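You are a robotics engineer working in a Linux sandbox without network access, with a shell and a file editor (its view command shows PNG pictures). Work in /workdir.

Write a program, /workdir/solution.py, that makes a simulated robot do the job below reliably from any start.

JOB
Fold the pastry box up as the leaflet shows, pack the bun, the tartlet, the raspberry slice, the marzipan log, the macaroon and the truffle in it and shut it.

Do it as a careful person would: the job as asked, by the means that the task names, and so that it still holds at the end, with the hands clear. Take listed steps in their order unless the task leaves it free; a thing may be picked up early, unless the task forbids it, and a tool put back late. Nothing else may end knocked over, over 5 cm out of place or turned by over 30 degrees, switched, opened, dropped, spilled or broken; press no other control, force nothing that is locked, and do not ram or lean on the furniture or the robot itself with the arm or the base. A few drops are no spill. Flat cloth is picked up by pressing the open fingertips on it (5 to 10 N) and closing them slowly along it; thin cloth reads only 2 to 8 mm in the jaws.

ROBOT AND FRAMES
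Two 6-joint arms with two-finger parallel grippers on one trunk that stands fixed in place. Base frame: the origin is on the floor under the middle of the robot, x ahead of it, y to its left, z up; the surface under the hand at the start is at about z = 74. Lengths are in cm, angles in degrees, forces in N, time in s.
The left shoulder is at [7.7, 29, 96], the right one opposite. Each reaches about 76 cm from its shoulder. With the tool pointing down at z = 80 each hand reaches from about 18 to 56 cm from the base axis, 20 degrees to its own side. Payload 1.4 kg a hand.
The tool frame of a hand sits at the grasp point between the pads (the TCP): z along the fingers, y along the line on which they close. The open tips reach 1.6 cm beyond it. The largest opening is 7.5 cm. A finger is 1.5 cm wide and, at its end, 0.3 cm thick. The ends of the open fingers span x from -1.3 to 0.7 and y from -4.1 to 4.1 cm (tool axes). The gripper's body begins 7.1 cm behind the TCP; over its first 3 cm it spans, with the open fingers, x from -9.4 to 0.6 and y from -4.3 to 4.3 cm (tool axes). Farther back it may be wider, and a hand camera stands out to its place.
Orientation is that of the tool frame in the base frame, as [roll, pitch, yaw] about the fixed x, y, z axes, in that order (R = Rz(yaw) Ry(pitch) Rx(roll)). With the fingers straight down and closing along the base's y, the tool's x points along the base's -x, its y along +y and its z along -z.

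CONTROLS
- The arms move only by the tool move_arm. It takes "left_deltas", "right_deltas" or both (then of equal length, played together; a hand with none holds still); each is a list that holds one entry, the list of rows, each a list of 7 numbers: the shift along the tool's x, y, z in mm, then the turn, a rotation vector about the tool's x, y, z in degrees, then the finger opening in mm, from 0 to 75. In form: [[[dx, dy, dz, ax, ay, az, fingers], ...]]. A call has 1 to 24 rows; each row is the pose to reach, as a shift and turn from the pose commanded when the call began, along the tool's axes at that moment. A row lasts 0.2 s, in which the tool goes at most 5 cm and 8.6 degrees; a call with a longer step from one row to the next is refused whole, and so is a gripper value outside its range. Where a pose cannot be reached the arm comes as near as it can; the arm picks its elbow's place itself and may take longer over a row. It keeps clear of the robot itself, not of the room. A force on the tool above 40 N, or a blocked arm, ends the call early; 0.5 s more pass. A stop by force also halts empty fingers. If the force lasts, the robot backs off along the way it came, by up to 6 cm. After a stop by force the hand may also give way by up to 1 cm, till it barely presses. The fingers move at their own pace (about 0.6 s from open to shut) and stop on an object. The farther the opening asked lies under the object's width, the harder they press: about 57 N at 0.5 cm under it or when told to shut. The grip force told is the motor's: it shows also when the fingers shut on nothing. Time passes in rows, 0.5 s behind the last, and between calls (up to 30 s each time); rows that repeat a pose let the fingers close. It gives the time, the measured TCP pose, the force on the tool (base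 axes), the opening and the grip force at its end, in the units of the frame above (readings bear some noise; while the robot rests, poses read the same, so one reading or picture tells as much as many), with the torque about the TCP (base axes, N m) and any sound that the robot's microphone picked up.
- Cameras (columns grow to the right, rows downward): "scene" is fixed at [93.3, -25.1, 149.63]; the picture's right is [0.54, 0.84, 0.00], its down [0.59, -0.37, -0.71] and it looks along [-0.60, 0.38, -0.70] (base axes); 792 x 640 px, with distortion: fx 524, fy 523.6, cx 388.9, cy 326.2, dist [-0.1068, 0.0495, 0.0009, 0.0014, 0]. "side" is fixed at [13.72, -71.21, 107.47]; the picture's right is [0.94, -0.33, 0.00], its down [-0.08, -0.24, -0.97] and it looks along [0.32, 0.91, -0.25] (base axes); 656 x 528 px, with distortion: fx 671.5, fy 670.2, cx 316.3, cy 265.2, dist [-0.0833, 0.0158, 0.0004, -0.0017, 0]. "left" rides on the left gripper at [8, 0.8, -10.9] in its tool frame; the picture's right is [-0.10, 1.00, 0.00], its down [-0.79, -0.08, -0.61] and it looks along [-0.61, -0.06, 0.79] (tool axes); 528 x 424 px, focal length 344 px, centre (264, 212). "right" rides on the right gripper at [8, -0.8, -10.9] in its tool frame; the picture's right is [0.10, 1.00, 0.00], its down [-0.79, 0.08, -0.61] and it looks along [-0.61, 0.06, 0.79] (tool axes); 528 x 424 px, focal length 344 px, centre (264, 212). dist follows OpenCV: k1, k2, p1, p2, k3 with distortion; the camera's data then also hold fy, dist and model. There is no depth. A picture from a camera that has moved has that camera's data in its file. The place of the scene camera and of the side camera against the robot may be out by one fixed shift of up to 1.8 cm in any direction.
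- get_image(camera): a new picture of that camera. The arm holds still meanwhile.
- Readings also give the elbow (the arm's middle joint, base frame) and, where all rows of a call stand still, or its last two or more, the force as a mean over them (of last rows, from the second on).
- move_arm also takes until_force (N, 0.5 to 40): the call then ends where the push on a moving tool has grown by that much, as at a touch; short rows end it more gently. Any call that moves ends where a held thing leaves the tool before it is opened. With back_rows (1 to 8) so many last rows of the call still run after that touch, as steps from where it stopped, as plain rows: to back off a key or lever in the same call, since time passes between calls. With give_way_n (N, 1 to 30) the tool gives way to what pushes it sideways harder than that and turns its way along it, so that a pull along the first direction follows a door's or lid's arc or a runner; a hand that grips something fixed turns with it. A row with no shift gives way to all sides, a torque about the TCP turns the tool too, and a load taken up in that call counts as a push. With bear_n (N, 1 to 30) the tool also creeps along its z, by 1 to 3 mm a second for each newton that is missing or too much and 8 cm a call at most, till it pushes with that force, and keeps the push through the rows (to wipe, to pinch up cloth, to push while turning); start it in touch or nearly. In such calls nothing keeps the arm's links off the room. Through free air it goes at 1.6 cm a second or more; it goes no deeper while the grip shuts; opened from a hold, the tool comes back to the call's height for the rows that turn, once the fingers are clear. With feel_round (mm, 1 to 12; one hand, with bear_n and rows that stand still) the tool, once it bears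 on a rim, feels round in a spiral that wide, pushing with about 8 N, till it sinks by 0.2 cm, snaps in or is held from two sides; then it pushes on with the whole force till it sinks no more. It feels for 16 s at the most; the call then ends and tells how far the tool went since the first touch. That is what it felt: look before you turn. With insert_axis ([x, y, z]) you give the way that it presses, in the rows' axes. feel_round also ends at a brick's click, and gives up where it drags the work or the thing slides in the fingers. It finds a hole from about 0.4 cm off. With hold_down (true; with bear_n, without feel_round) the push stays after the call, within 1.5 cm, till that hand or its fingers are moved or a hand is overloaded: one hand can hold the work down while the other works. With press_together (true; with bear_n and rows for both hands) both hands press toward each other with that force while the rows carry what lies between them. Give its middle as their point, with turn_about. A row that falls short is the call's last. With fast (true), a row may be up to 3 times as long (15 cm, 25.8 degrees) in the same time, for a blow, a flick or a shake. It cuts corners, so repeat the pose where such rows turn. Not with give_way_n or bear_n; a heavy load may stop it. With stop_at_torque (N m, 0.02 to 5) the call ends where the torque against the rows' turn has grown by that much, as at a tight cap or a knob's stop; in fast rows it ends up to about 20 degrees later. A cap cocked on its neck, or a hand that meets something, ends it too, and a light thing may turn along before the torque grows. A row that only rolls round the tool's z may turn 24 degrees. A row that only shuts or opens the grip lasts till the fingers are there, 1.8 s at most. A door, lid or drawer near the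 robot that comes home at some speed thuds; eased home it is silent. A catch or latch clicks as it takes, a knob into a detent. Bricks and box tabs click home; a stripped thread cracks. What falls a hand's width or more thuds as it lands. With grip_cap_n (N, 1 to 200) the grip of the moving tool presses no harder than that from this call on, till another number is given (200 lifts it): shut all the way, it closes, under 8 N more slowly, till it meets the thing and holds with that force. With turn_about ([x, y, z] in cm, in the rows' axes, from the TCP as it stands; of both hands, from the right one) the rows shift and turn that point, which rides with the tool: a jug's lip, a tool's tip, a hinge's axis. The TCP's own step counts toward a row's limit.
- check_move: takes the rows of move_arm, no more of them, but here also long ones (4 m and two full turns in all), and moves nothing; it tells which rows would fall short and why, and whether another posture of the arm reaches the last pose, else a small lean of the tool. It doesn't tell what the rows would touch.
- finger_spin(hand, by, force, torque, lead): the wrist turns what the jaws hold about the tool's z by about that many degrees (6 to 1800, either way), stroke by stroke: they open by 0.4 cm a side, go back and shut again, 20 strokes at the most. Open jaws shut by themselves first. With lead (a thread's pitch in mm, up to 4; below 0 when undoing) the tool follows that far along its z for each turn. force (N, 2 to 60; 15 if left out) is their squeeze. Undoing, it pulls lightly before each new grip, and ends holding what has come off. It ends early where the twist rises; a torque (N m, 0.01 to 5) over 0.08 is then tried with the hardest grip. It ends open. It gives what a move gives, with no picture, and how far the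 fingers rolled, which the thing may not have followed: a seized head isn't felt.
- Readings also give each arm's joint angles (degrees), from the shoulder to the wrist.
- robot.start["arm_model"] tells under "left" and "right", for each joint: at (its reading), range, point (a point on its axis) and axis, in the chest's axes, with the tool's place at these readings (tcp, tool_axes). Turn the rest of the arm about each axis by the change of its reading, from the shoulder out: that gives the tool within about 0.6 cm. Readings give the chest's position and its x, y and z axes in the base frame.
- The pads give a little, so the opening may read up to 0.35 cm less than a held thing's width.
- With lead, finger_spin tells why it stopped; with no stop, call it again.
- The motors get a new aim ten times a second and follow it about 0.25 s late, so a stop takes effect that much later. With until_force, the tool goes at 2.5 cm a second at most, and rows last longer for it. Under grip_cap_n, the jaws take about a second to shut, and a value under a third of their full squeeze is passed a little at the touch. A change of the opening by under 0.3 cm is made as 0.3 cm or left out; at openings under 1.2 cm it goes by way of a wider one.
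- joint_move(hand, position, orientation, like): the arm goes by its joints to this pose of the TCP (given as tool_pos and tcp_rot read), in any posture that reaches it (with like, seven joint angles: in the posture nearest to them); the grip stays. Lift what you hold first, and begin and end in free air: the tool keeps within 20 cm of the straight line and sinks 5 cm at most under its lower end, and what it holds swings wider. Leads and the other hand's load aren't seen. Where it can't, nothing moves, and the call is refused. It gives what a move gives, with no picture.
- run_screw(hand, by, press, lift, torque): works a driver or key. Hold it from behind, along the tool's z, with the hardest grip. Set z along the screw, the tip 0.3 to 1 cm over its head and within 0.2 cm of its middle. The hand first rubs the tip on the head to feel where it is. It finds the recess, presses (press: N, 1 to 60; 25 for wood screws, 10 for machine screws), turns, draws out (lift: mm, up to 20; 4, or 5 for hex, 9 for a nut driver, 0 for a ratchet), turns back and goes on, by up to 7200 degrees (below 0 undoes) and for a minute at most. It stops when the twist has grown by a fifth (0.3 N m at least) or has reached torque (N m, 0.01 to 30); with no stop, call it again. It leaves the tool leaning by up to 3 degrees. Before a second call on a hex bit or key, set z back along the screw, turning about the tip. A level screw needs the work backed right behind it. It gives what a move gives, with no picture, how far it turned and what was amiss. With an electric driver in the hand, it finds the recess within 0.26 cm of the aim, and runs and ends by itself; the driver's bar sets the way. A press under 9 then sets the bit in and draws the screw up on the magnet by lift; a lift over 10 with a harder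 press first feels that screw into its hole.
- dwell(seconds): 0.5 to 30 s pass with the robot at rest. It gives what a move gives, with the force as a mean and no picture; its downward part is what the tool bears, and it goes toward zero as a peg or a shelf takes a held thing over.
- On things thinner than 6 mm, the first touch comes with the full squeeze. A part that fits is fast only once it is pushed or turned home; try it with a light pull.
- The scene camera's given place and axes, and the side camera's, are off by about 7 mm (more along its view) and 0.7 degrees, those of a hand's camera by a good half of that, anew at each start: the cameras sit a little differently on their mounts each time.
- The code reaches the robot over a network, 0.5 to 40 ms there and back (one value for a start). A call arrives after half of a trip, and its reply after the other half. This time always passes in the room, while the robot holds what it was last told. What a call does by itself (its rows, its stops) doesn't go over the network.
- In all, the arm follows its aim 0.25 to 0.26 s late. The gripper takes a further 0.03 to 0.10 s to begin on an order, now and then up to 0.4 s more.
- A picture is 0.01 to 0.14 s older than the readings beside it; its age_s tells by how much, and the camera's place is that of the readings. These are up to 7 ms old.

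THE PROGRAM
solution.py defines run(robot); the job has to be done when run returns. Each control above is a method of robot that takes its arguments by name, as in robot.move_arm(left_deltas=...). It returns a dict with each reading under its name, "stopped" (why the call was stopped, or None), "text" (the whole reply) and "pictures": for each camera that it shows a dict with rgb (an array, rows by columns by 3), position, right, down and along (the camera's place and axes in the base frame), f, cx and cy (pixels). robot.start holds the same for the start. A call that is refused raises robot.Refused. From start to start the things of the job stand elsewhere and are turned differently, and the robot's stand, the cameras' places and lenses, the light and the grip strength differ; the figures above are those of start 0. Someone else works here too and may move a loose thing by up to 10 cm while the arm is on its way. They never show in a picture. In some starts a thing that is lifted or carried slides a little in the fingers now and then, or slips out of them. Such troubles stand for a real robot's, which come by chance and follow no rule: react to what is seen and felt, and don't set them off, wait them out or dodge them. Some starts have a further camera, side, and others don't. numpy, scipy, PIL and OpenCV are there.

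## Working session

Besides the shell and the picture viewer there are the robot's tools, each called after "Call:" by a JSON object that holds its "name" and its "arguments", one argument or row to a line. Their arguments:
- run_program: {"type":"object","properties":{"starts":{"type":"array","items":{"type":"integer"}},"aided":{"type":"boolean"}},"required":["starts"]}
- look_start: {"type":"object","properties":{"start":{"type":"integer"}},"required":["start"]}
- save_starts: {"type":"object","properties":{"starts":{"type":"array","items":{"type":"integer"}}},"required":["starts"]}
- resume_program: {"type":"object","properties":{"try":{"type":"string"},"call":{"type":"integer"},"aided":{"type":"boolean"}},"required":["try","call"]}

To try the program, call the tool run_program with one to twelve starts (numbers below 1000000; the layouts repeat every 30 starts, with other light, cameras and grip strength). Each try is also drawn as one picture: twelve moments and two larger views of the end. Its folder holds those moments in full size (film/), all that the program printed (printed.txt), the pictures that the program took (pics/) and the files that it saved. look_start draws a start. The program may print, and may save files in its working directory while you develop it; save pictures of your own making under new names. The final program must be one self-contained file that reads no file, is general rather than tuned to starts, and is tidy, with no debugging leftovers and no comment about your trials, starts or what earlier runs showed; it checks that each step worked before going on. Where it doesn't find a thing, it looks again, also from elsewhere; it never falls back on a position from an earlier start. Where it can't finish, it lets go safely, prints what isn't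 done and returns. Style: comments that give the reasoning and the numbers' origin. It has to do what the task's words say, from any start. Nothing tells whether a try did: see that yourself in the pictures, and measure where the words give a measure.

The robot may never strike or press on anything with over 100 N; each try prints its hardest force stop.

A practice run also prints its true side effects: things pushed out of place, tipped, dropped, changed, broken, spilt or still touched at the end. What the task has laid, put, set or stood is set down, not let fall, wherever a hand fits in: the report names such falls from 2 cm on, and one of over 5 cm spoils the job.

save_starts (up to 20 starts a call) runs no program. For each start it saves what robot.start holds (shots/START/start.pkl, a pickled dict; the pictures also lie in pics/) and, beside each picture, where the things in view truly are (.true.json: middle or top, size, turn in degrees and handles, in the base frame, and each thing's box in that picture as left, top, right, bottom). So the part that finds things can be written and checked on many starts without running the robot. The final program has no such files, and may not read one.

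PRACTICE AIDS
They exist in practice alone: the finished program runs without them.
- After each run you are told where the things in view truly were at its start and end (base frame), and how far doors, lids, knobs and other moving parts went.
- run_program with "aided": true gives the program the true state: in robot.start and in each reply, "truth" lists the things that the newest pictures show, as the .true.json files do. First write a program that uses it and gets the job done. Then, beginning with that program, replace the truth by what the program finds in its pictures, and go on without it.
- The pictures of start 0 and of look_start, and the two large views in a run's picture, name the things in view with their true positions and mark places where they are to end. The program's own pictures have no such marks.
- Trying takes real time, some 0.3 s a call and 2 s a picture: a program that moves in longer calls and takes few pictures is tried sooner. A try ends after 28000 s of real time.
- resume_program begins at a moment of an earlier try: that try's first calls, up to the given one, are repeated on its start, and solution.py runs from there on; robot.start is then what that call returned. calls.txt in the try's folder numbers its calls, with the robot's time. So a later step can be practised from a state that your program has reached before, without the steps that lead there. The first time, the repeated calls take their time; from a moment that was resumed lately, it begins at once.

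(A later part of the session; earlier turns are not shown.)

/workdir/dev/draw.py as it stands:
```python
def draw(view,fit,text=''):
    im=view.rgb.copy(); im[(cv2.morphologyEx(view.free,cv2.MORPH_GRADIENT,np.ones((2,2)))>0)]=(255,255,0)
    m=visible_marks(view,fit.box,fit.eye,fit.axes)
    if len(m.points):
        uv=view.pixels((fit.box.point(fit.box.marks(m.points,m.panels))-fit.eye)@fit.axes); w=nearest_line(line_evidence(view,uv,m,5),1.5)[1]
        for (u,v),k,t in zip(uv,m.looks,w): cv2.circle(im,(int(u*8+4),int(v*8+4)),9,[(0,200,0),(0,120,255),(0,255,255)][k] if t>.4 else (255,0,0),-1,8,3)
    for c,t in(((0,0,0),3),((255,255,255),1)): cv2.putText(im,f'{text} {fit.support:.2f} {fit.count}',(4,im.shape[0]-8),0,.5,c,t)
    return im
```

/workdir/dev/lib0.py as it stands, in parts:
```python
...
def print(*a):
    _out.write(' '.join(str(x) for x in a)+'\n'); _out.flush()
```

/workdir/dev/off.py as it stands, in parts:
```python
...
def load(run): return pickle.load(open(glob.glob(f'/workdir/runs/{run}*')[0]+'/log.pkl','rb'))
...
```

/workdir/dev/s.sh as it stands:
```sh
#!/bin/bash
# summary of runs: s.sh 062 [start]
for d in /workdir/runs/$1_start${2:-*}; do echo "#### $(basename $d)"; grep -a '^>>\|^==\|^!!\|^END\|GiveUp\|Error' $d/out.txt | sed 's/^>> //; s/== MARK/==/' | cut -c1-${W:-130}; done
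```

```bash
cd /workdir && dev/s.sh 065
```

```text
#### 065_start14
mis [0.5 1.2 0.6 0.9 0.9 0.4 0.5 1. ]
mis [0.5 1.1 0.5 0.8 0.8 0.4 0.6 0.6 1. ]
mis [0.5 1.1 0.5 0.8 0.8 0.4 0.6 0.6 1. ]
21 cal left True [ 0.1 -0.5  1.2 -4.8 -1.5 -1.2 -0.9  0.3  0.3]
bearings [ 41.66  24.87 -86.2 ] [ 0.46 -0.03 -0.2 ] edge 18.5
== bearings 25
25 pinch_up H-9,0f1 5 0
45 look @41.8,24.8,-86 err 0.1,0.0,0.0 lS=19/19 s0.94
45 overfold H-9,0f1 5 19 141
59 look @41.7,25.0,-86 err 0.1,0.1,-0.1 lS=56/56 s0.93
59 pinch_up H9,0f-1 5 0
80 look @41.8,24.9,-86 err 0.3,-0.0,-0.3 rS=18/19 s0.90
80 overfold H9,0f-1 5 19 141
Trouble in approach the left hand fell short of a pose
Trouble in overfold the left hand fell short of a pose
89 look @41.8,24.9,-87 err 0.3,-0.1,-0.3 rS=18/19 s0.91
89 overfold H9,0f-1 5 19 141
Trouble in approach the left hand fell short of a pose
Trouble in overfold the left hand fell short of a pose
98 look @41.8,24.9,-86 err 0.3,-0.0,-0.3 rS=18/19 s0.90
98 overfold H9,0f-1 5 19 141
Trouble in approach the left hand fell short of a pose
Trouble in overfold the left hand fell short of a pose
107 look @41.8,24.9,-86 err 0.2,-0.0,-0.3 rS=18/19 s0.92
107 overfold H9,0f-1 5 19 141
Trouble in approach the left hand fell short of a pose
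Trouble in overfold the left hand fell short of a pose
116 look @41.8,24.9,-86 err 0.3,-0.0,-0.3 rS=18/19 s0.91
116 overfold H9,0f-1 5 19 141
Trouble in approach the left hand fell short of a pose
Trouble in overfold the left hand fell short of a pose
125 look @41.8,25.0,-86 err 0.3,-0.0,-0.2 rS=18/19 s0.91
125 overfold H9,0f-1 5 19 141
Trouble in approach the left hand fell short of a pose
Trouble in overfold the left hand fell short of a pose
134 look @41.8,24.9,-86 err 0.3,-0.0,-0.2 rS=18/19 s0.90
134 overfold H9,0f-1 5 19 141
Trouble in approach the left hand fell short of a pose
Trouble in overfold the left hand fell short of a pose
143 look @41.8,25.0,-86 err 0.2,-0.0,-0.2 rS=18/19 s0.90
143 overfold H9,0f-1 5 19 141
Trouble in approach the left hand fell short of a pose
Trouble in overfold the left hand fell short of a pose
152 look @41.8,24.9,-86 err 0.3,-0.0,-0.3 rS=18/19 s0.91
!! GiveUp the right side isn't folded
END 152 None
#### 065_start22
mis [0.7 0.8 0.5 0.7 0.7 0.6 0.8 1.  1. ]
mis [0.7 0.8 0.5 0.7 0.7 0.6 0.7 1.  0.9]
mis [0.7 0.8 0.5 0.7 0.7 0.6 0.7 1.  0.9]
21 cal left True [-0.  -0.3  0.7  2.2  0.5 -0.7 -0.1  0.2 -0.1]
bearings [ 39.56  15.82 -17.07] [-1.24  0.32 -0.07] edge 17.0
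== bearings 25
comfort -1.41
25 pinch_up H-9,0f1 5 0
45 look @39.8,15.7,-17 err -0.0,-0.1,-0.8 lS=19/20 s0.93
45 overfold H-9,0f1 5 20 141
Trouble in overfold stopped in row 3 (left hand): the force on the tool passed its limit at 40 N (the readings are from after the 
59 look @39.9,15.7,-17 err 0.0,-0.1,-0.8 lS=19/20 s0.93
59 overfold H-9,0f1 5 20 141
74 look @39.0,15.8,-16 err -0.0,-0.0,-1.0 lS=58/58 s0.91
comfort -1.38
plan -1.38
74 pinch_up H9,0f1 5 0
94 look @38.4,16.1,-16 err 0.1,-0.1,-0.3 rS=14/16 s0.92
comfort -1.39
plan 0.25
94 slide H-9,4f1 [ 37.  16. -16.] 4
106 look @37.9,16.1,-16 err 0.0,-0.0,0.0 s0.91
comfort -0.26
plan -0.26
106 pinch_up H9,0f-1 5 16
130 look @37.3,16.4,-16 err 0.1,-0.0,-0.1 rS=20/22 s0.90
comfort 0.44
plan 0.44
130 overfold H9,0f-1 5 22 141
145 look @38.6,15.9,-16 err 0.1,-0.1,-0.8 rS=58/57 s0.91
comfort -1.39
plan -1.39
145 overfold H9,0f1 5 57 141
159 look @37.5,16.1,-16 err 0.1,-0.1,-0.1 rS=79/78 s0.89
comfort -0.32
plan 1.08
159 slide H9,0f1 [40. 21. 17.] 21
171 look @39.4,21.0,16 err -0.0,-0.1,-1.0 s0.93
171 overfold H-9,0f-1 5 58 141
185 look @39.9,21.2,16 err -0.0,-0.0,-0.9 lS=81/81 s0.92
== sides 185
comfort -1.07
plan 1.12
185 slide H9,0f1 [37. 22. -2.] 13
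198 look @37.0,22.3,-1 err -0.0,-0.0,-0.4 s0.93
mis [0.8 1.5 0.7 0.6 1.1]
mis [1.  0.3 0.8 0.5 0.8 1.1 1.  0.6 1.1]
mis [1.  0.3 0.8 0.5 0.8 1.1 1.  0.6 1.1]
219 cal right True [-0.8  0.2 -0.  -4.2 -0.6  0.6 -3.9  0.5  0.2]
== rcal 219
219 hold_down right (-1, 0, -16.5, -45)
225 fold_ear right back ear -1
234 fold_ear left back ear 1
242 fold_ear left front ear 1
250 fold_ear right front ear -1
266 look @37.1,22.3,-2 err -0.1,-0.0,-0.8 rFE=76/76 rBE=91/91 lFE=74/76 lBE=92/90 s0.93
== ears 266
266 pinch_up H-3,-13f-1 5 0
287 look @37.2,22.2,-2 err 0.1,-0.2,-0.7 T=6/6 I=2/3 s0.89
287 hold_down left (-1, 0, -11.5, 24)
293 scoop_hook (-1, 0)
Trouble in scoop_hook stopped in row 14 (right hand): the force on the tool passed its limit at 40 N (the readings are from after 
310 look @37.2,22.1,-2 err 0.1,-0.2,-0.7 T=6/6 I=3/3 s0.90
310 hold_down left (-1, 0, -11.5, 24)
316 scoop_hook (-1, 0)
331 look @37.2,22.1,-2 err 0.0,-0.2,-0.8 T=44/44 I=5/5 s0.92
331 overfold H-3,-13f-1 5 49 118
346 look @37.2,22.6,-2 err -0.0,-0.1,-0.7 T=60/60 I=5/5 s0.92
== hook 346
346 hold_down left (-1, 0, 2, 28)
351 lift_front (-1, 30)
366 look @37.2,22.6,-2 err -0.0,-0.1,-0.7 F=23/24 T=65/60 I=-0/4 s0.94
366 hold_down left (-1, 0, 2, 28)
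370 raise_front (-1, 30)
385 look @37.1,22.7,-2 err -0.2,-0.0,-1.4 F=96/44 T=90/56 I=91/4 s0.81
385 hold_down left (-1, 0, 2, 28)
390 lock_front (-1, 30)
415 look @37.3,22.9,-2 err 0.1,-0.1,-0.6 F=96/54 T=91/61 I=93/18 s0.85
415 hold_down left (-1, 0, 2, 28)
420 lock_front (-1, 30)
450 look @37.3,22.8,-1 err -0.0,-0.1,-1.3 F=90/90 T=88/80 I=91/98 rS=78/89 rFE=76/90 lS=81/89 lFE=76/90 s0.82
== front 450
comfort -0.47
plan 1.14
450 slide H-9,0f1 [38. 23. -4.] 5
463 look @38.3,22.7,-4 err -0.0,-0.0,-0.9 T=90/80 I=90/98 s0.90
463 pinch_up H-9,22f1 4 0
Trouble in pinch_up stopped in row 2 (left hand): the force on the tool passed its limit at 40 N (the readings are from after the 
478 look @38.2,22.7,-4 err -0.1,-0.1,-0.8 T=90/80 I=90/98 lW=-1/0 s0.94
478 pinch_up H-9,22f1 4 0
499 look @38.3,22.6,-5 err -0.2,-0.0,-0.5 T=90/80 I=90/98 lW=19/23 s0.94
499 overfold H-9,22f1 4 23 141
514 look @39.0,22.9,-4 err -0.2,-0.1,-0.0 T=90/81 I=90/98 lW=62/56 s0.93
514 overfold H-9,22f1 4 56 141
528 look @39.8,23.0,-4 err -0.1,-0.1,-1.0 T=90/81 I=90/98 lW=75/76 s0.94
528 flatten H-9,22f1 4 76
543 look @40.3,22.5,-8 err -0.1,-0.1,-0.3 T=90/81 I=90/98 lW=60/89 s0.94
comfort -1.34
plan 1.80
543 slide H-9,0f1 [37. 22.  1.] 9
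556 look @38.5,22.8,1 err -0.0,0.0,0.0 T=90/81 I=90/98 s0.90
556 pinch_up H9,22f1 4 0
576 look @38.7,22.8,1 err -0.0,0.0,-0.9 T=90/81 I=90/98 rW=4/5 s0.93
576 pinch_up H9,22f1 4 5
597 look @38.8,22.9,1 err -0.0,0.1,-0.2 T=90/81 I=90/98 rW=4/5 s0.93
597 pinch_up H9,22f1 4 5
618 look @38.8,23.0,1 err -0.0,0.0,-0.0 T=90/81 I=90/98 rW=10/12 s0.91
618 pinch_up H9,22f1 4 12
639 look @38.4,22.7,2 err -0.1,0.0,-0.9 T=90/81 I=90/98 rW=16/18 s0.91
639 overfold H9,22f1 4 18 141
654 look @39.2,23.1,3 err -0.1,0.1,-0.3 T=90/81 I=90/98 rW=54/57 s0.91
654 overfold H9,22f1 4 57 141
669 look @38.4,23.5,3 err -0.0,0.0,-0.6 T=90/81 I=90/98 rW=82/82 s0.92
669 flatten H9,22f1 4 82
684 look @37.8,23.1,7 err -0.1,0.1,-0.5 T=90/81 I=90/98 rW=92/91 s0.91
== wings 684
684 pinch_up H0,28f1 4 0
705 look @37.7,22.6,7 err -0.2,-0.0,-0.8 T=90/81 I=90/98 LF=27/21 s0.93
705 overfold H0,28f1 4 21 141
720 look @38.0,22.8,8 err -0.2,-0.0,-0.4 T=90/81 I=90/98 LF=60/57 s0.88
720 overfold H0,28f1 4 57 141
735 look @38.5,22.0,8 err -0.2,-0.1,0.1 T=90/81 I=90/98 LF=81/79 s0.90
== flap 735
736 hold_down right (-1, 22, -2.5, -22)
743 lift_lid 1
758 look @38.5,22.0,8 err -0.2,-0.1,-0.9 T=90/81 I=90/98 B=19/20 L=0/-1 s0.92
759 hold_down right (-1, 22, -2.5, -22)
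Trouble in hold_down stopped in row 15 (right hand): the arm was blocked (hand on something outside); the commanded pose is now th
775 look @38.5,22.2,8 err -0.1,-0.0,-0.7 T=90/81 I=90/98 B=20/20 L=-1/-1 s0.93
776 hold_down right (-1, 22, -2.5, -22)
Trouble in hold_down stopped in row 15 (right hand): the arm was blocked (hand on something outside); the commanded pose is now th
792 look @38.5,22.2,8 err -0.2,-0.1,-0.6 T=90/81 I=90/98 B=20/20 L=-1/-1 s0.93
793 hold_down right (-1, 22, -2.5, -22)
798 raise_back 0
822 look @46.1,8.7,47 err -0.0,-0.2,-0.6 T=90/81 I=90/98 B=41/40 L=7/8 s0.93
== back 822
comfort -2.00
plan 1.80
822 slide H-9,0f-1 [37. 22. -1.] 41
837 look @37.3,21.9,-1 err -0.1,-0.2,-0.5 T=90/81 I=90/98 s0.89
838 shut_lid 0 (-1, 0)
867 look @37.4,21.9,-1 err -0.3,1.4,-0.9 T=90/82 I=90/97 B=59/52 L=51/52 LF=79/53 s0.80
868 shut_lid 0 (-1, 0)
876 look @37.7,20.4,-1 err 0.0,0.0,-0.5 T=90/82 I=90/97 LF=79/53 s0.81
Trouble in approach the box has been moved
Trouble in shut_lid the box has been moved
881 look @37.7,20.5,-1 err -0.0,0.0,-0.7 T=90/82 I=90/97 B=53/52 L=50/52 LF=79/53 s0.83
882 shut_lid 0 (-1, 0)
Trouble in shut_lid stopped in row 4 (left hand): the arm was blocked (hand on something outside); the commanded pose is now the m
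906 look @41.8,19.8,-13 err 0.3,1.2,-0.3 T=90/82 I=90/97 B=68/52 L=39/53 LF=79/65 s0.76
comfort -0.08
plan 1.80
906 slide H-9,0f1 [37. 22. -1.] 14
Trouble in slide the fingers missed the side wall
918 look @43.5,19.8,-15 err -0.2,0.0,-0.5 T=90/82 I=90/97 B=19/13 L=48/55 LF=79/68 s0.89
comfort -1.22
plan 1.80
918 slide H-9,0f1 [38. 22.  0.] 16
932 look @38.5,22.0,1 err -0.1,-0.0,-1.3 T=90/82 I=90/97 LF=79/68 s0.88
933 shut_lid 0 (-1, 0)
962 look @38.4,27.8,-7 err -0.0,-0.3,-0.9 T=90/83 I=90/96 B=60/13 L=25/77 LF=79/68 lBE=90/103 s0.74
!! GiveUp the box isn't shut
END 962 None
#### 065_start26
mis [0.4 0.6 0.9 0.4 0.9 0.8 0.6 0.8 0.6]
mis [0.5 0.6 0.8 0.4 0.9 0.3 0.6 0.7 0.6]
mis [0.5 0.6 0.8 0.4 0.9 0.4 0.6 0.7 0.6]
21 cal left True [ 0.  -0.5  0.9 -0.7  1.  -2.7  0.8  0.2  0. ]
bearings [47.   26.36 10.92] [ 0.7   0.56 -0.08] edge 29.0
== bearings 25
comfort -3.01
25 pinch_up H-9,0f1 5 0
45 look @47.2,26.4,11 err 0.0,0.0,0.2 lS=18/20 s0.92
45 overfold H-9,0f1 5 20 141
60 look @46.6,26.1,12 err -0.0,-0.0,0.3 lS=56/57 s0.90
comfort -2.64
plan 1.21
60 slide H-9,-4f-1 [41. 30. 15.] 14
73 look @40.6,30.4,15 err -0.0,0.0,0.2 s0.90
73 pinch_up H9,0f-1 5 0
93 look @39.8,30.2,15 err 0.1,0.1,-0.0 rS=10/12 s0.91
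93 pinch_up H9,0f-1 5 12
114 look @39.2,30.1,15 err 0.1,0.0,0.1 rS=19/20 s0.91
114 overfold H9,0f1 5 20 141
128 look @39.6,30.0,15 err 0.1,0.1,0.1 rS=59/57 s0.88
128 overfold H9,0f-1 5 57 141
141 look @38.6,29.6,16 err 0.1,0.1,-0.3 rS=84/82 s0.90
comfort 0.35
plan 1.17
141 slide H9,0f1 [41. 30. 25.] 10
154 look @40.6,29.3,25 err -0.1,-0.0,-0.3 s0.88
154 overfold H-9,0f-1 5 57 141
168 look @40.9,29.5,25 err -0.0,-0.0,0.4 lS=81/81 s0.89
== sides 168
comfort -0.86
plan 1.37
168 slide H-9,4f1 [39. 29. -2.] 17
180 look @39.6,28.9,-1 err -0.1,0.0,-0.1 s0.84
mis [0.6 0.4 1.  0.4 0.7 0.5 0.6 0.8]
mis [0.7 0.5 0.9 0.5 0.7 0.9 0.5 0.9 0.7]
mis [0.7 0.5 0.9 0.5 0.7 0.9 0.5 0.9 0.6]
199 cal right True [-0.9  0.2  0.2 -1.8  1.9  0.3 -0.5  0.4  0.1]
== rcal 199
199 hold_down right (-1, 12, -16.5, -45)
205 fold_ear right back ear -1
214 fold_ear left back ear 1
222 fold_ear left front ear 1
230 fold_ear right front ear -1
246 look @39.8,29.1,-1 err 0.0,0.1,-0.3 rFE=75/76 rBE=91/91 lFE=76/76 lBE=92/90 s0.86
== ears 246
246 pinch_up H-3,-13f-1 5 0
266 look @39.8,28.8,-1 err 0.0,-0.1,0.0 T=7/7 I=3/2 s0.87
comfort -0.26
plan 1.12
266 slide H-9,0f1 [39. 28. -7.] 7
280 look @38.9,27.5,-7 err -0.1,-0.0,0.1 s0.87
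280 hold_down left (-1, 0, -11.5, 24)
285 scoop_hook (-1, 22)
Trouble in scoop_hook stopped in row 16 (right hand): the force on the tool passed its limit at 40 N (the readings are from after 
302 look @38.9,27.4,-7 err -0.1,-0.2,0.2 T=8/7 I=2/2 s0.85
302 hold_down left (-1, 0, -11.5, 24)
307 scoop_hook (-1, 22)
Trouble in scoop_hook stopped in row 15 (right hand): the force on the tool passed its limit at 40 N (the readings are from after 
324 look @39.0,27.4,-7 err -0.0,-0.2,0.2 T=9/8 I=1/2 s0.87
324 hold_down left (-1, 0, -11.5, 24)
329 scoop_hook (-1, 22)
Trouble in scoop_hook stopped in row 16 (right hand): the force on the tool passed its limit at 40 N (the readings are from after 
346 look @39.0,27.4,-7 err -0.0,-0.1,0.3 T=8/8 I=2/2 s0.87
346 hold_down left (-1, 0, -11.5, 24)
351 scoop_hook (-1, 22)
Trouble in scoop_hook stopped in row 15 (right hand): the force on the tool passed its limit at 40 N (the readings are from after 
368 look @39.0,27.3,-7 err -0.0,-0.1,0.3 T=9/8 I=1/2 s0.85
368 hold_down left (-1, 0, -11.5, 24)
373 scoop_hook (-1, 22)
Trouble in scoop_hook stopped in row 15 (right hand): the force on the tool passed its limit at 40 N (the readings are from after 
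390 look @38.9,27.3,-7 err -0.1,-0.1,0.3 T=8/8 I=2/2 s0.86
390 hold_down left (-1, 0, -11.5, 24)
395 scoop_hook (-1, 22)
Trouble in scoop_hook stopped in row 15 (right hand): the force on the tool passed its limit at 40 N (the readings are from after 
412 look @39.0,27.4,-7 err -0.0,-0.1,0.3 T=8/8 I=2/2 s0.86
412 hold_down left (-1, 0, -11.5, 24)
417 scoop_hook (-1, 22)
Trouble in scoop_hook stopped in row 15 (right hand): the force on the tool passed its limit at 40 N (the readings are from after 
434 look @39.0,27.3,-7 err -0.0,-0.2,0.3 T=8/8 I=2/2 s0.86
434 hold_down left (-1, 0, -11.5, 24)
439 scoop_hook (-1, 22)
Trouble in scoop_hook stopped in row 15 (right hand): the force on the tool passed its limit at 40 N (the readings are from after 
456 look @39.0,27.3,-7 err -0.0,-0.2,0.3 T=8/8 I=2/2 s0.86
456 hold_down left (-1, 0, -11.5, 24)
461 scoop_hook (-1, 22)
Trouble in scoop_hook stopped in row 15 (right hand): the force on the tool passed its limit at 40 N (the readings are from after 
478 look @38.9,27.3,-7 err -0.1,-0.2,0.3 T=8/8 I=2/2 s0.86
!! GiveUp the inner wall isn't creased
END 478 None
#### 065_start7
mis [0.7 0.6 0.5 0.8 1.  0.6 0.4 1. ]
mis [0.8 0.7 0.5 0.7 1.  1.1 0.6 0.5 1.1]
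mis [0.8 0.7 0.5 0.7 1.  1.1 0.6 0.5 1.1]
21 cal left True [-0.2 -0.3  1.  -2.   2.1  0.8 -0.6 -1.3  0.1]
bearings [33.7  18.48 24.16] [-0.3  -0.82  0.16] edge 13.5
== bearings 25
comfort -2.08
25 pinch_up H9,0f1 5 0
45 look @33.4,18.4,23 err 0.0,0.0,0.3 rS=16/18 s0.93
45 overfold H9,0f1 5 18 141
Trouble in approach the left hand fell short of a pose
Trouble in overfold the left hand fell short of a pose
54 look @33.4,18.4,23 err -0.0,0.0,0.3 rS=16/18 s0.92
54 overfold H9,0f1 5 18 141
Trouble in approach the left hand fell short of a pose
Trouble in overfold the left hand fell short of a pose
63 look @33.4,18.4,23 err 0.1,0.0,0.3 rS=16/18 s0.93
63 overfold H9,0f1 5 18 141
Trouble in approach the left hand fell short of a pose
Trouble in overfold the left hand fell short of a pose
72 look @33.5,18.4,23 err 0.1,0.0,0.2 rS=16/18 s0.92
72 overfold H9,0f1 5 18 141
87 look @34.1,18.4,23 err 0.0,-0.0,-0.1 rS=56/56 s0.92
comfort -1.79
plan 1.10
87 slide H9,4f-1 [38. 19. 41.] 16
Trouble in approach the left hand fell short of a pose
Trouble in slide the left hand fell short of a pose
95 look @34.1,18.4,23 err 0.0,-0.1,-0.1 lS=-1/1 s0.86
comfort -1.76
plan 1.13
95 slide H9,4f-1 [38. 19. 41.] 16
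Trouble in approach the left hand fell short of a pose
Trouble in slide the left hand fell short of a pose
104 look @34.1,18.4,23 err 0.0,-0.1,-0.1 lS=-1/1 s0.85
comfort -1.79
plan 1.10
104 slide H9,4f-1 [38. 19. 41.] 16
Trouble in approach the left hand fell short of a pose
Trouble in slide the left hand fell short of a pose
113 look @34.1,18.4,23 err 0.0,-0.1,-0.1 lS=-1/1 s0.86
comfort -1.77
plan 1.12
113 slide H9,4f-1 [38. 19. 41.] 16
Trouble in approach the left hand fell short of a pose
Trouble in slide the left hand fell short of a pose
122 look @34.1,18.4,23 err 0.0,-0.1,-0.1 lS=-1/1 s0.86
comfort -1.78
plan 1.11
122 slide H9,4f-1 [38. 19. 41.] 16
Trouble in approach the left hand fell short of a pose
Trouble in slide the left hand fell short of a pose
131 look @34.1,18.4,23 err 0.0,-0.1,-0.1 lS=-1/1 s0.86
comfort -1.77
plan 1.12
131 slide H9,4f-1 [38. 19. 41.] 16
Trouble in approach the left hand fell short of a pose
Trouble in slide the left hand fell short of a pose
140 look @34.1,18.4,23 err 0.0,-0.1,-0.1 lS=-1/1 s0.86
comfort -1.78
plan 1.11
140 slide H9,4f-1 [38. 19. 41.] 16
Trouble in approach the left hand fell short of a pose
Trouble in slide the left hand fell short of a pose
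149 look @34.1,18.4,23 err 0.0,-0.1,-0.1 lS=-2/1 s0.86
comfort -1.77
plan 1.13
149 slide H9,4f-1 [38. 19. 41.] 16
Trouble in approach the left hand fell short of a pose
Trouble in slide the left hand fell short of a pose
158 look @34.1,18.4,23 err 0.1,-0.1,-0.1 lS=-1/1 s0.86
comfort -1.76
plan 1.13
158 slide H9,4f-1 [38. 19. 41.] 16
Trouble in approach the left hand fell short of a pose
Trouble in slide the left hand fell short of a pose
167 look @34.1,18.4,23 err 0.0,-0.1,-0.1 lS=-1/1 s0.86
!! GiveUp the left side isn't folded
END 167 None
```

```bash
cd /workdir && grep -a -n -A8 '^>> 80 overfold' runs/065_start14/out.txt | cut -c1-260; python - <<'E'
import pickle,numpy as np
np.set_printoptions(precision=1,suppress=True,linewidth=200)
for d,ns in (('065_start14',range(80,85)),('065_start7',list(range(45,50))+list(range(87,91)))):
    log=pickle.load(open(f'runs/{d}/log.pkl','rb'))
    for e in log:
        if e[0] in ns and e[1]=='move_arm':
            print(d,e[0],len(e[2]['left_deltas'][0]),e[3]['left_joint angles'],e[3]['left_tool_pos'],e[3]['left_tcp_rot'])
            if 'reach' in e[3]['text']: print([l for l in e[3]['text'].split('\n') if not l.startswith(('right_','left_'))])
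E
```

```text
72:>> 80 overfold H9,0f-1 5 19 141
73-81 l 10.3,0.2,12.24 z-16,2 o4.34 g0 f3,7,1
74-   NOTE 82 left hand out of reach, approached as far as the arm can: row 4 (row 4: joint 4 at its end (1 is at the shoulder); short by 0.7 cm and 2.0 degrees)
75-82 l 12.9,-0.0,9.20 z-22,2 o4.34 g0 f-5,-6,-0
76->> Trouble in approach the left hand fell short of a pose
77->> Trouble in overfold the left hand fell short of a pose
78-83 l 12.9,0.1,10.36 z-19,6 o4.34 g0 f2,3,-0
79-84 l 12.8,-0.1,10.67 z-19,6 o4.34 g0 f1,3,0
80-85 l 12.9,-7.0,16.96 z-9,10 o0.00 g46 f-2,-1,-1
065_start14 81 24 [27.5, 50.7, 0.0, 57.0, 83.1, 106.7, 21.5] [42.18, 14.81, 88.34] [160.6, -4.1, 173.2]
065_start14 82 4 [30.8, 60.1, 0.0, 47.7, 87.8, 110.2, 37.5] [42.22, 12.14, 85.31] [154.7, -0.6, -176.0]
['t: 174.8', 'left hand out of reach, approached as far as the arm can: row 4 (row 4: joint 4 at its end (1 is at the shoulder); short by 0.7 cm and 2.0 degrees)', "left joints allow a turn about the tool's z of: [10.0, -80.0]", 'chest position: [0.02, 0.02, 95.98]', 'chest axes: [[1.0, 0.0, 0.0], [0.0, 1.0, 0.0], [0.0, 0.0, 1.0]]']
065_start14 83 2 [30.9, 52.2, 0.0, 58.3, 79.9, 110.7, 37.6] [42.22, 12.25, 86.37] [157.4, 4.0, -175.9]
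065_start7 46 24 [11.8, 41.6, 0.0, 69.8, 77.3, 81.8, -33.8] [42.46, 22.44, 88.95] [-168.3, -2.7, 134.7]
065_start7 47 7 [7.7, 57.8, 0.0, 51.5, 88.0, 77.2, -61.0] [45.76, 24.7, 84.88] [-158.7, 2.3, 113.7]
['t: 110.4', 'left hand out of reach, approached as far as the arm can: row 7 (row 7: joint 4 at its end (1 is at the shoulder); short by 0.4 cm and 2.0 degrees)', "left joints allow a turn about the tool's z of: [50.0, 0.0]", 'chest position: [0.0, -0.0, 95.99]', 'chest axes: [[1.0, 0.0, 0.0], [0.0, 1.0, 0.0], [0.0, 0.0, 1.0]]']
065_start7 48 2 [7.7, 49.7, 0.0, 61.4, 80.7, 77.1, -61.1] [45.7, 24.68, 86.34] [-163.4, 5.3, 113.3]
065_start7 88 17 [-8.9, 50.3, 0.0, 66.2, 87.4, 78.0, 99.9] [45.1, 28.35, 86.21] [154.2, -6.8, -67.1]
['t: 208.0', 'left hand out of reach, approached as far as the arm can: row 16 (row 16: joint 4 at its end (1 is at the shoulder); short by 0.5 cm and 3.0 degrees)', "left joints allow a turn about the tool's z of: [0.0, -10.0]", 'chest position: [0.0, -0.0, 95.99]', 'chest axes: [[1.0, 0.0, 0.0], [0.0, 1.0, 0.0], [0.0, 0.0, 1.0]]']
065_start7 89 2 [-9.2, 44.1, 0.0, 74.6, 79.8, 77.1, 99.2] [45.01, 28.28, 86.75] [159.4, -9.1, -67.8]
```

```bash
cd /workdir && cat src/50_plan.py src/40_calibrate.py && cat dev/off.py
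```

```text
# -------------------------------------------------------------------------- a place for each step

# No one place of the box suits every fold, and the table has little room to spare.  So each step
# names its needs: for a hand, the poses (in the box's frame) of each way in which it could be done.
Need = namedtuple("Need", "arm ways")
COMFORT = np.array([6.0, 1.5, 2.0])     # to spare: degrees in the joints, cm to obstacles, cm to the table's edge
HOME = np.array([37, 22, 0])            # the place that suits most steps; staying near it saves moves


def margins(arm, step, places):
    turns = yaw_turns(places[:, 2])
    return arm.margin(np.c_[places[:, :2], np.full(len(places), TABLE)] + turns @ step.tip, turns @ step.R)


def hand_points(arm, step):
    """The hand's outermost points: fingertips, finger roots and plates, camera."""
    half = step.opening / 2
    points = [(x, sign * (half + y), z) for x, y, z in ((0, 0.3, 0), (0, 1.4, -3.5), (0, 2.8, -8), (-9.4, 2.8, -7)) for sign in (1, -1)]
    return step.tip + np.array(points + [arm.camera_place + 2.5 * X]) @ step.R.T


def box_comfort(ground, box, places):
    room = ground.room_for(places, box.marks()[MARK_KIND == CUT][::4])
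    return room / COMFORT[1], (places[:, 0] - 7 - ground.edge) / COMFORT[2]


def comfort(ground, box, places, needs):
    """How well each place suits the needs (1 is well, 0 is barely), and the best way for each need."""
    total, chosen = np.minimum(np.minimum(*box_comfort(ground, box, places)), 1.8), []
    for arm, ways in needs:
        scores = []
        for steps in ways.values():
            score = np.where(total > -1.5, 3.0, -2)
            for step in steps:
                live = np.flatnonzero(score > -1.5)
                parts = [score[live], margins(arm, step, places[live]) / COMFORT[0],
                         ground.room_for(places[live], hand_points(arm, step)) / COMFORT[1] + 0.5]
                if step.force is not None and step.force[2] < -5:     # a press needs the table under it
                    parts.append((places[live, 0] + (yaw_turns(places[live, 2]) @ step.at)[:, 0] - ground.edge) / COMFORT[2])
                score[live] = np.min(parts, 0)
            scores.append(score)
        # Ways are listed best first; a later one has to be clearly easier.
        preferred = np.argmax(np.minimum(scores, 1) - 0.02 * np.arange(len(ways))[:, None], 0)
        total = np.minimum(total, np.max(scores, 0))
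        chosen.append([list(ways)[k] for k in preferred])
    return total, chosen


def plan_slide(ground, box, arm, grips, needs):
    """The place that suits the needs best, and the grip and the path that take the box there."""
    axes = [np.arange(box.place[k] - (box.place[k] - low) // 1, high) for k, low, high in ((0, 22, 56), (1, 0, 46))]
    axes.append(box.place[2] + np.arange(-129, 130, 3))
    places = grid(*axes)
    index = np.arange(len(places)).reshape([len(axis) for axis in axes])
    start = np.abs(places - box.place).sum(1).argmin()
    room, support = box_comfort(ground, box, places)
    toll = 1 + 10 * np.clip(1.5 - room, 0, 10) ** 2 + 4 * np.clip(-2 - support, 0, 10) ** 2
    a, b = (np.concatenate([np.moveaxis(index, k, 0)[part].ravel() for k in range(3)]) for part in (slice(-1), slice(1, None)))

    routes = []
    for step in grips:
        dear = toll + 10 * np.clip(4 - margins(arm, step, places), 0, 30) ** 2
        graph = coo_matrix(((dear[a] + dear[b]) / 2, (a, b)), shape=(len(places),) * 2)
        routes.append((*dijkstra(graph, directed=False, indices=start, return_predecessors=True), dear))
    costs = np.array([cost + dear[start] for cost, _, dear in routes])
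    goals = np.flatnonzero((room > -0.5) & (support > -0.5) & (costs.min(0) < costs.min() + 6000))
    if not len(goals):
        return -np.inf, None, None
    worth = comfort(ground, box, places[goals], needs)[0]
    best = np.argmax(np.minimum(worth, 1.1) - 0.1 * np.log1p(costs.min(0)[goals] / 30) - costs.min(0)[goals] / 1000 - np.linalg.norm((places[goals] - HOME) / [40, 40, 100], axis=1))
    choice = costs[:, goals[best]].argmin()
    path = [goals[best]]
    while path[-1] != start:
        path.append(routes[choice][1][path[-1]])
    # A running mean takes the stairs out of the grid's path.
    path = places[path[::-1]]
    padded = np.pad(path, ((2, 4), (0, 0)), "edge")
    return worth[best], choice, np.mean([padded[k:k + len(path) + 2] for k in range(5)], 0)


# ------------------------------------------------------------------------------------- calibration

# The joints read up to 5 degrees off, which puts the fingertips 2 cm out.  The flat blank is a good
# target: each picture of it tells where the camera truly was, and a few postures tell the offsets.
REPEAT = np.repeat([0.07, 0.2], 3)      # cm and degrees that the joints' play leaves unexplained


def solve_calibration(arm, sights, place, doubt):
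    """The calibration and the blank's place (known within `doubt`) that best explain the sights,
    each of which is a view and its fit.  Also gives each sight's misfit in standard deviations."""
    spread = np.r_[CALIBRATION_SPREAD, doubt]
    weights = [np.linalg.cholesky(np.linalg.inv(np.linalg.inv(fit.information + 1e-3 * np.eye(6))
                                                + np.diag(REPEAT ** 2))).T for _, fit in sights]

    def misfits(x):
        box, rows = Box(place + x[15:]), []
        for (view, fit), weight in zip(sights, weights):
            eye, axes = arm.camera(view.joints, x[:15])
            R = fit.box.R @ box.R.T
            eye, axes = fit.box.origin + R @ (eye - box.origin), R @ axes
            shift = eye - fit.eye + 16 * (axes - fit.axes)[:, 2]
            rows.append(weight @ np.r_[shift, turn_vector(axes @ fit.axes.T)])
        return np.array(rows)

    x, trust = np.r_[arm.calibration, 0, 0, 0], np.ones(len(sights))
    for round_ in range(6):
        r = misfits(x)
        if round_ > 1:                                    # a picture that was misread loses its say
            trust = 1 / (1 + (r ** 2).mean(1) / 6)
        J = np.array([((misfits(x + 0.01 * e) - r) * trust[:, None]).ravel() / 0.01 for e in np.eye(18)]).T
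        x -= np.linalg.solve(J.T @ J + np.diag(spread ** -2.0), J.T @ (r * trust[:, None]).ravel() + x / spread ** 2)
    return x[:15], place + x[15:], np.sqrt((misfits(x) ** 2).mean(1))


def sight_of_box(view, box):
    """Where the camera stood over the box.  If it isn't about where it is thought to be, that takes a search."""
    fit = fit_box([view], box, play=(0.8, 2), roam=0.01)
    if fit.support > 0.85:
        return fit
    found = find_box([view], box, 5, 10, 0.7, play=(1, 3))
    R = box.R @ found.box.R.T                             # the same sight, with the box back in its place
    return max(fit, found._replace(box=box, eye=box.origin + R @ (found.eye - found.box.origin), axes=R @ found.axes), key=merit)


def sighting(arm, target, azimuth, lean, distance, tilt=0):
    """The pose whose camera looks that way at the target, and has it in the clear upper part of its
    picture (26 degrees off the fingers)."""
    R = turn(UP, azimuth) @ turn(X, tilt) @ turn(Y, -lean) @ DOWN
    return Step(target - R @ (distance * np.array([-sin(26), 0, cos(26)]) + arm.camera_place), R, 0)


def calibration_steps(arm, box, count=9):
    """Poses that look at the box and are as unlike in their joint angles as may be, in a short round."""
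    steps = [sighting(arm, box.point(-3 * Y), *choice)
             for choice in grid(np.arange(0, 360, 15), (-24, -12, 0, 12), (27, 32), (-28, -14, 0, 14, 28))]
    steps = [step for step in steps if arm.margin(step.tip, step.R) > 6 and hand_points(arm, step)[:, 2].min() > TABLE + 9.5]
    if len(steps) < count:
        return []
    q = np.array([arm.joints_for(step.tip, step.R)[0] for step in steps]) * [1, 1, 1, 1, 1.5, 0.5]
    chosen = [np.linalg.norm(q - q.mean(0), axis=1).argmin()]
    while len(chosen) < count:
        chosen.append(np.linalg.norm(q[:, None] - q[chosen], axis=2).min(1).argmax())
    return [steps[k] for k in sorted(chosen, key=lambda k: q[k, 5])]


# offline: real modules + helpers
import sys,glob,json,pickle,time,os
exec(''.join(open(f).read() for f in sorted(glob.glob('/workdir/src/*.py'))))
np.set_printoptions(precision=2, suppress=True, linewidth=170)
if os.path.exists('/tmp/m.png'): os.remove('/tmp/m.png')
def start(s): return pickle.load(open(f'/workdir/shots/{s}/start.pkl','rb'))
def truths(s):
    T={}
    for f in glob.glob(f'/workdir/shots/{s}/pics/*.true.json'):
        for t in json.load(open(f))['things']: T[t['name']]=t
    return T
def tile(ims,cols,f=1.,name='/tmp/m.png'):
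    H=max(i.shape[0] for i in ims); W=max(i.shape[1] for i in ims); ims=[np.pad(i,((0,H-i.shape[0]),(0,W-i.shape[1]),(0,0))) for i in ims]
    ims=[cv2.resize(i,None,fx=f,fy=f,interpolation=cv2.INTER_AREA) for i in ims]; ims+=[ims[0]*0]*(-len(ims)%cols)
    cv2.imwrite(name,np.vstack([np.hstack(ims[i:i+cols]) for i in range(0,len(ims),cols)])[...,::-1])
exec(open('/workdir/dev/draw.py').read())
def load(run): return pickle.load(open(glob.glob(f'/workdir/runs/{run}*')[0]+'/log.pkl','rb'))
def tbox(T):
    t=T['pastry box']; b=Box((*t['centre'][:2],t['yaw']))
    for n in NAMES[1:]: b.angles[n]=T.get('pastry box '+n,{}).get('now',0.)
    return b
def views(run,cal=None):
    "yield n,camera,view,true box,arm"
    log=load(run); s=int(glob.glob(f'/workdir/runs/{run}*')[0].split('start')[-1])%30; st=start(s); A={h:Arm(h,st) for h in('left','right')}
    for n,name,k,rep,state,T in log:
        if name=='get_image':
            c=k['camera']; arm=A.get(c)
            if arm: arm.calibration=(state['cal'] if cal is None else log[cal][4]['cal'])[c=='right']
            if n==log[0][0]: continue
            yield n,c,View(rep['pictures'][c],arm,[a for a in A.values() if a is not arm]),(tbox(T) if 'pastry box' in T else None),arm
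        elif 'left_tool_pos' in rep:
            for a in A.values(): a.read(rep)
```

```bash
cd /workdir && grep -a -A22 '^>> 285 scoop' runs/065_start26/out.txt | cut -c1-220 | head -14;  grep -a -A10 '^>> 293 scoop' runs/065_start22/out.txt | cut -c1-220;  grep -a -A12 '^>> 316 scoop' runs/065_start22/out.txt | cut -c1-220; python - <<'E'
import pickle,numpy as np
log=pickle.load(open('runs/065_start26/log.pkl','rb'))
for e in log:
    if 285<e[0]<293 and e[1]=='move_arm': print(e[0],len(e[2]['right_deltas'][0]),e[3]['right_force'],e[3]['right_tool_pos'],e[3]['stopped'])
E
```

```text
>> 285 scoop_hook (-1, 22)
286 r 0.1,-20.4,8.69 z22,43 o2.01 g0 f-3,-3,2
288 r -0.3,-20.5,3.78 z22,43 o2.01 g0 f-0,0,3
289 r -0.2,-20.5,3.23 z22,43 o2.01 g0 f2,1,-2
   NOTE 290 stopped in row 16 (right hand): the force on the tool passed its limit at 40 N (the readings are from after the stop); the commanded pose is now the measured one
290 r -0.2,-19.5,0.84 z22,42 o2.01 g0 f0,-1,0
>> Trouble in scoop_hook stopped in row 16 (right hand): the force on the tool passed its limit at 40 N (the readings are from after th
291 r -2.3,-22.8,6.79 z22,42 o4.00 g0 f1,0,-3
292 l -2.8,-9.4,7.70 z-1,-24 o0.00 g38 f-1,-1,-2
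293 r -2.5,-22.9,10.57 z22,42 o4.00 g0 f-0,-1,-4
294 r -2.4,-22.9,10.57 z22,42 o4.00 g0 f0,-1,-2
295 r -5.7,-74.2,21.57 z-0,0 o0.00 g39 f-3,4,-3
296 l -2.8,-9.4,10.58 z-1,-24 o0.00 g38 f-3,-1,-2
297 l -2.8,-9.4,10.64 z-1,-24 o0.00 g38 f1,-0,-0
>> 293 scoop_hook (-1, 0)
294 r -0.1,-20.3,8.58 z1,48 o1.99 g0 f-4,-2,2
296 r -0.3,-20.4,3.56 z1,48 o1.99 g0 f0,0,1
297 r -0.6,-20.4,3.17 z1,48 o1.99 g0 f-2,0,-2
   NOTE 298 stopped in row 14 (right hand): the force on the tool passed its limit at 40 N (the readings are from after the stop); the commanded pose is now the measured one
298 r -0.3,-18.4,0.63 z1,47 o1.99 g0 f-5,-2,1
>> Trouble in scoop_hook stopped in row 14 (right hand): the force on the tool passed its limit at 40 N (the readings are from after th
299 r -0.5,-22.2,6.70 z1,46 o4.01 g0 f3,3,-2
300 l -3.2,-9.3,7.45 z-1,-23 o0.00 g40 f-1,-0,-4
301 r -0.5,-22.3,10.46 z0,46 o4.01 g0 f-2,-0,-2
302 r -0.6,-22.2,10.59 z0,46 o4.01 g0 f1,-1,0
>> 316 scoop_hook (-1, 0)
317 r -0.2,-20.2,8.60 z1,48 o1.99 g0 f-5,-3,2
319 r -0.3,-20.4,3.51 z1,48 o1.99 g0 f-1,-0,2
320 r -0.6,-20.5,3.15 z1,48 o1.99 g0 f1,1,-1
321 r -1.0,-17.2,0.62 z0,48 o1.99 g0 f-4,-4,3
322 r -0.7,-12.4,4.68 z0,48 o2.01 g1 f-4,-6,3 T=78 I=16
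323 r -0.7,-12.4,4.70 z1,48 o2.01 g1 f-2,-5,1 T=79 I=14
324 r -0.6,-19.1,7.43 z1,48 o1.99 g0 f0,1,-3 T=44 I=5
325 r -11.4,-68.0,21.45 z-0,0 o0.00 g40 f-2,1,-2
326 l -3.2,-11.7,7.14 z-1,-24 o0.00 g41 f-3,1,-3 lS=80 lFE=75
327 l -8.9,-14.2,16.77 z11,7 o0.00 g41 f0,-0,-0
329 l -1.8,-1.9,17.53 z-3,-4 o0.00 g40 f1,-1,1
330 l 4.0,1.1,17.08 z-7,-12 o0.00 g41 f2,-0,0
286 20 [-3.2, -3.1, 2.4] [35.89, 5.96, 83.34] None
288 2 [-0.2, 0.4, 3.0] [35.59, 5.91, 78.41] None
289 4 [1.6, 0.5, -2.0] [35.59, 5.87, 77.86] None
290 17 [0.1, -1.0, 0.2] [35.76, 6.91, 75.5] stopped in row 16 (right hand): the force on the tool passed its limit at 40 N (the readings are from after the stop); the commanded pose is now the measured one
291 9 [0.9, 0.1, -3.3] [33.25, 3.84, 81.46] NoneTraceback (most recent call last):
  File "<stdin>", line 4, in <module>
KeyError: 'right_deltas'
```

```bash
cd /workdir && awk '/^>> 736 hold/,/^>> 868 shut/' runs/065_start22/out.txt | cut -c1-150 | grep -av 'g[34][0-9] f[-0-9,]*$' | head -90
```

```text
>> 736 hold_down right (-1, 22, -2.5, -22)
>> 743 lift_lid 1
744 l 0.4,29.3,8.20 z0,-8 o4.01 g0 f1,1,1
746 l -0.1,29.0,6.34 z0,-8 o4.01 g0 f5,3,0
747 l -0.4,28.9,6.00 z-0,-8 o4.01 g0 f-3,-0,-1
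748 l -0.3,28.5,2.19 z0,-8 o0.21 g53 f1,1,0 LF=81
749 l 0.1,15.3,19.57 z1,48 o0.21 g53 f0,4,-3 L=13 LF=71 @38.7,22.0,8.9 t0
750 l 0.1,15.2,19.58 z1,48 o0.21 g52 f-1,3,-1
751 l 0.0,20.6,18.05 z0,29 o4.01 g0 f-7,2,-2
752 r -0.6,-3.1,6.89 z22,20 o0.00 g40 f-2,-2,-3 LF=79
753 r -24.3,-64.6,21.81 z0,-0 o0.00 g40 f2,-2,2 B=20 L=-1
>> 758 look @38.5,22.0,8 err -0.2,-0.1,-0.9 T=90/81 I=90/98 B=19/20 L=0/-1 s0.92
>> 759 hold_down right (-1, 22, -2.5, -22)
   NOTE 764 stopped in row 15 (right hand): the arm was blocked (hand on something outside); the commanded pose is now the measured one
>> Trouble in hold_down stopped in row 15 (right hand): the arm was blocked (hand on something outside); the commanded pose is now the
>> 775 look @38.5,22.2,8 err -0.1,-0.0,-0.7 T=90/81 I=90/98 B=20/20 L=-1/-1 s0.93
>> 776 hold_down right (-1, 22, -2.5, -22)
   NOTE 781 stopped in row 15 (right hand): the arm was blocked (hand on something outside); the commanded pose is now the measured one
781 r -0.9,-2.8,0.58 z21,19 o0.00 g40 f6,4,-0 @38.8,22.3,8.9 t0
>> Trouble in hold_down stopped in row 15 (right hand): the arm was blocked (hand on something outside); the commanded pose is now the
>> 792 look @38.5,22.2,8 err -0.2,-0.1,-0.6 T=90/81 I=90/98 B=20/20 L=-1/-1 s0.93
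>> 793 hold_down right (-1, 22, -2.5, -22)
>> 798 raise_back 0
803 l 0.1,6.3,16.43 z17,-31 o0.00 g39 f1,2,-0 L=9
804 l 0.1,3.8,15.80 z17,-28 o0.00 g39 f7,4,0 L=21
806 l -0.0,21.7,11.24 z16,-46 o0.00 g40 f-5,-6,0 L=8
809 r -24.5,-64.8,21.84 z0,-0 o0.00 g40 f2,-2,0 B=44 rBE=90 lBE=90
810 l 0.6,20.2,17.02 z-2,-14 o0.00 g40 f1,2,0 B=41 LF=81 @39.1,18.9,7.9 t0
812 l -1.0,19.0,17.57 z6,2 o0.00 g40 f3,-1,0 B=42 LF=88 @42.7,11.4,36.9 t0
813 l -1.6,19.4,17.06 z14,-0 o0.00 g40 f1,-4,2 B=40 LF=90 @46.2,8.9,47.9 t0
815 l 12.4,40.7,21.85 z0,0 o0.00 g40 f-2,0,-2 LF=79
>> 822 look @46.1,8.7,47 err -0.0,-0.2,-0.6 T=90/81 I=90/98 B=41/40 L=7/8 s0.93
== MARK back 822
>> comfort -2.00
>> plan 1.80
>> 822 slide H-9,0f-1 [37. 22. -1.] 41
823 l -9.4,-0.1,11.51 z0,-3 o3.00 g0 f-2,13,-2
824 l -9.6,0.2,7.52 z0,0 o3.00 g0 f1,-4,-1
826 l -9.4,-0.3,6.80 z0,-0 o3.00 g0 f-1,3,0
827 l -9.4,-0.1,6.24 z0,0 o3.00 g0 f0,-4,-0
828 l -9.2,-0.2,2.75 z-0,-0 o0.21 g53 f-0,-1,1 lS=90
829 l -9.2,-0.0,2.60 z0,0 o0.21 g53 f2,-3,0 @46.2,21.8,18.9 t0
830 l -9.4,-0.2,2.57 z1,0 o0.21 g53 f2,-1,2 @37.8,21.9,-0.1 t0
831 l -9.3,-0.1,2.55 z0,0 o0.21 g53 f-1,0,-0 @37.4,22.0,-0.1 t0
832 l -9.5,-0.1,7.68 z-0,0 o3.00 g0 f1,2,-3
>> 837 look @37.3,21.9,-1 err -0.1,-0.2,-0.5 T=90/81 I=90/98 s0.89
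>> 838 shut_lid 0 (-1, 0)
848 l 0.1,3.4,11.90 z27,-30 o0.00 g40 f2,4,2 L=34 @37.5,21.2,-0.1 t0
849 l 0.1,0.7,9.00 z28,-27 o0.00 g40 f-1,2,3 L=62
850 l 0.1,0.0,7.49 z28,-27 o0.00 g40 f-2,1,4 L=73
852 r -0.1,-7.6,6.90 z-0,44 o0.00 g41 f-9,-9,3 L=75 LF=85 @37.5,21.9,-0.1 t0
855 l 0.1,-0.8,7.37 z31,-26 o0.00 g40 f-2,6,9 T=81 I=98 @38.8,21.9,-1.1 t0
856 r -1.4,-9.6,6.14 z-1,44 o0.00 g40 f4,2,-1 L=79 LF=71
857 l -0.0,-0.8,5.49 z31,-28 o0.00 g40 f-3,2,10 B=91 L=86 LF=32 @39.1,21.3,-1.1 t0
858 l -0.0,-0.8,5.49 z31,-28 o0.00 g40 f-2,2,10 LF=31
859 l -0.2,-0.9,5.95 z28,-27 o0.00 g40 f1,0,-1 I=97 L=85 LF=46 @38.0,21.5,-1.1 t0
861 l -0.7,0.0,10.26 z27,-26 o0.00 g39 f0,0,-2 L=66 LF=52 @37.7,20.9,-1.1 t0
862 r -12.0,-66.4,21.79 z-0,1 o0.00 g40 f1,-1,1 B=83
863 l -9.8,11.9,17.29 z13,-7 o0.00 g40 f1,-1,3 B=52 L=52 rBE=88 @37.7,20.4,-0.1 t0
865 l -2.5,-0.5,23.11 z3,8 o0.00 g40 f-3,2,-3 T=82
>> 867 look @37.4,21.9,-1 err -0.3,1.4,-0.9 T=90/82 I=90/97 B=59/52 L=51/52 LF=79/53 s0.80
>> 868 shut_lid 0 (-1, 0)
```

```bash
cd /workdir && cat dev/x_shut057.py | head -90
```

```text
def back(a): return np.array([0,cos(a),sin(a)])
def hand(d,hint):
    z=unit(d); x=unit(hint-z*(z@hint)); return np.column_stack([x,np.cross(z,x),z])
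hold=lambda z,press=0: Hinge((0,0,0),-Y,-1).step(2.5,z,-22,0,0,press)
def push(a,s,e,skew=.4,gap=0,x=0,share=.82):
    b=min(share*a,90)
    off=HALF_CARD+.3+gap+(15.35-s)*np.tan(np.radians(max(e+20-a,0)))
    p=x*X+8.15*Y+4.8*back(b)+s*back(a)+off*back(a-90)
    return Step(p,hand(-back(e)+skew*X,-X),0)
def flatten(job,arm,hinge,length,angle,top,most=28,hold=8):
    a=length+.1; press=16
    roll=lambda w: np.clip(w-80,3,most)
    gap=lambda w: (.15+a*sin(w)+.15*cos(w))/sin(w-roll(w)) if w>90+roll(w) else a*cos(roll(w))+length*cos(w-roll(w))+.15
    at=lambda z,w,p=0,more=0: hinge.step(-a-.035*p*roll(w)/30,z,roll(w),gap(w)+more,-1,p)
    low=HALF_CARD-sink(press)+.1
    approach(job,arm,at(6,angle,0,1.2)); act(job,arm,[at(1,angle,0,1.2),at(.2,angle,0,1.2),at(low,angle,press,1.2),at(low,angle,press,.6)],.3)
    for part in np.array_split(np.linspace(angle,top,12),4): act(job,arm,[at(low,w,press) for w in part for _ in (0,1)],.3)
    job.wait(hold)
    act(job,arm,[at(.2,top)]*2+[at(.5,w) for w in np.linspace(top,90,5)]+[at(1,90,0,1),at(6,90,0,1)],.5)
def main(job):
    L=job.left; R=job.right; r=job.robot
    P=lambda a,s,e,**k: push(a,s,e,.5,**k)
    stop=lambda y,z: Hinge((0,0,0),-Y,-1).step(-y,z,-45,0,0,0)
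    act(job,L,[P(168,9,60)],.15)
    act(job,R,[stop(-10,4.5),stop(-9.5,6.9)],.3); act(job,R,[stop(-6.4,6.9)],.15); r.get_image(camera='right')
    act(job,L,[P(174,9,60)],.15); act(job,R,[stop(-6.5,5.7)],.15); act(job,L,[P(179,9,60)],.15); r.get_image(camera='right')
    act(job,R,[stop(-9.5,6.5)],.15)
    for a in (185,192): act(job,L,[P(a,9,60)],.15)
    r.get_image(camera='right'); job.wait(8); r.mark('shut')
    act(job,L,[P(185,9,60),P(178,9,60)],.15); act(job,L,[P(178,9,60,gap=5)],.15)
    for k in range(3): job.wait(8)
    r.get_image(camera='right')
```

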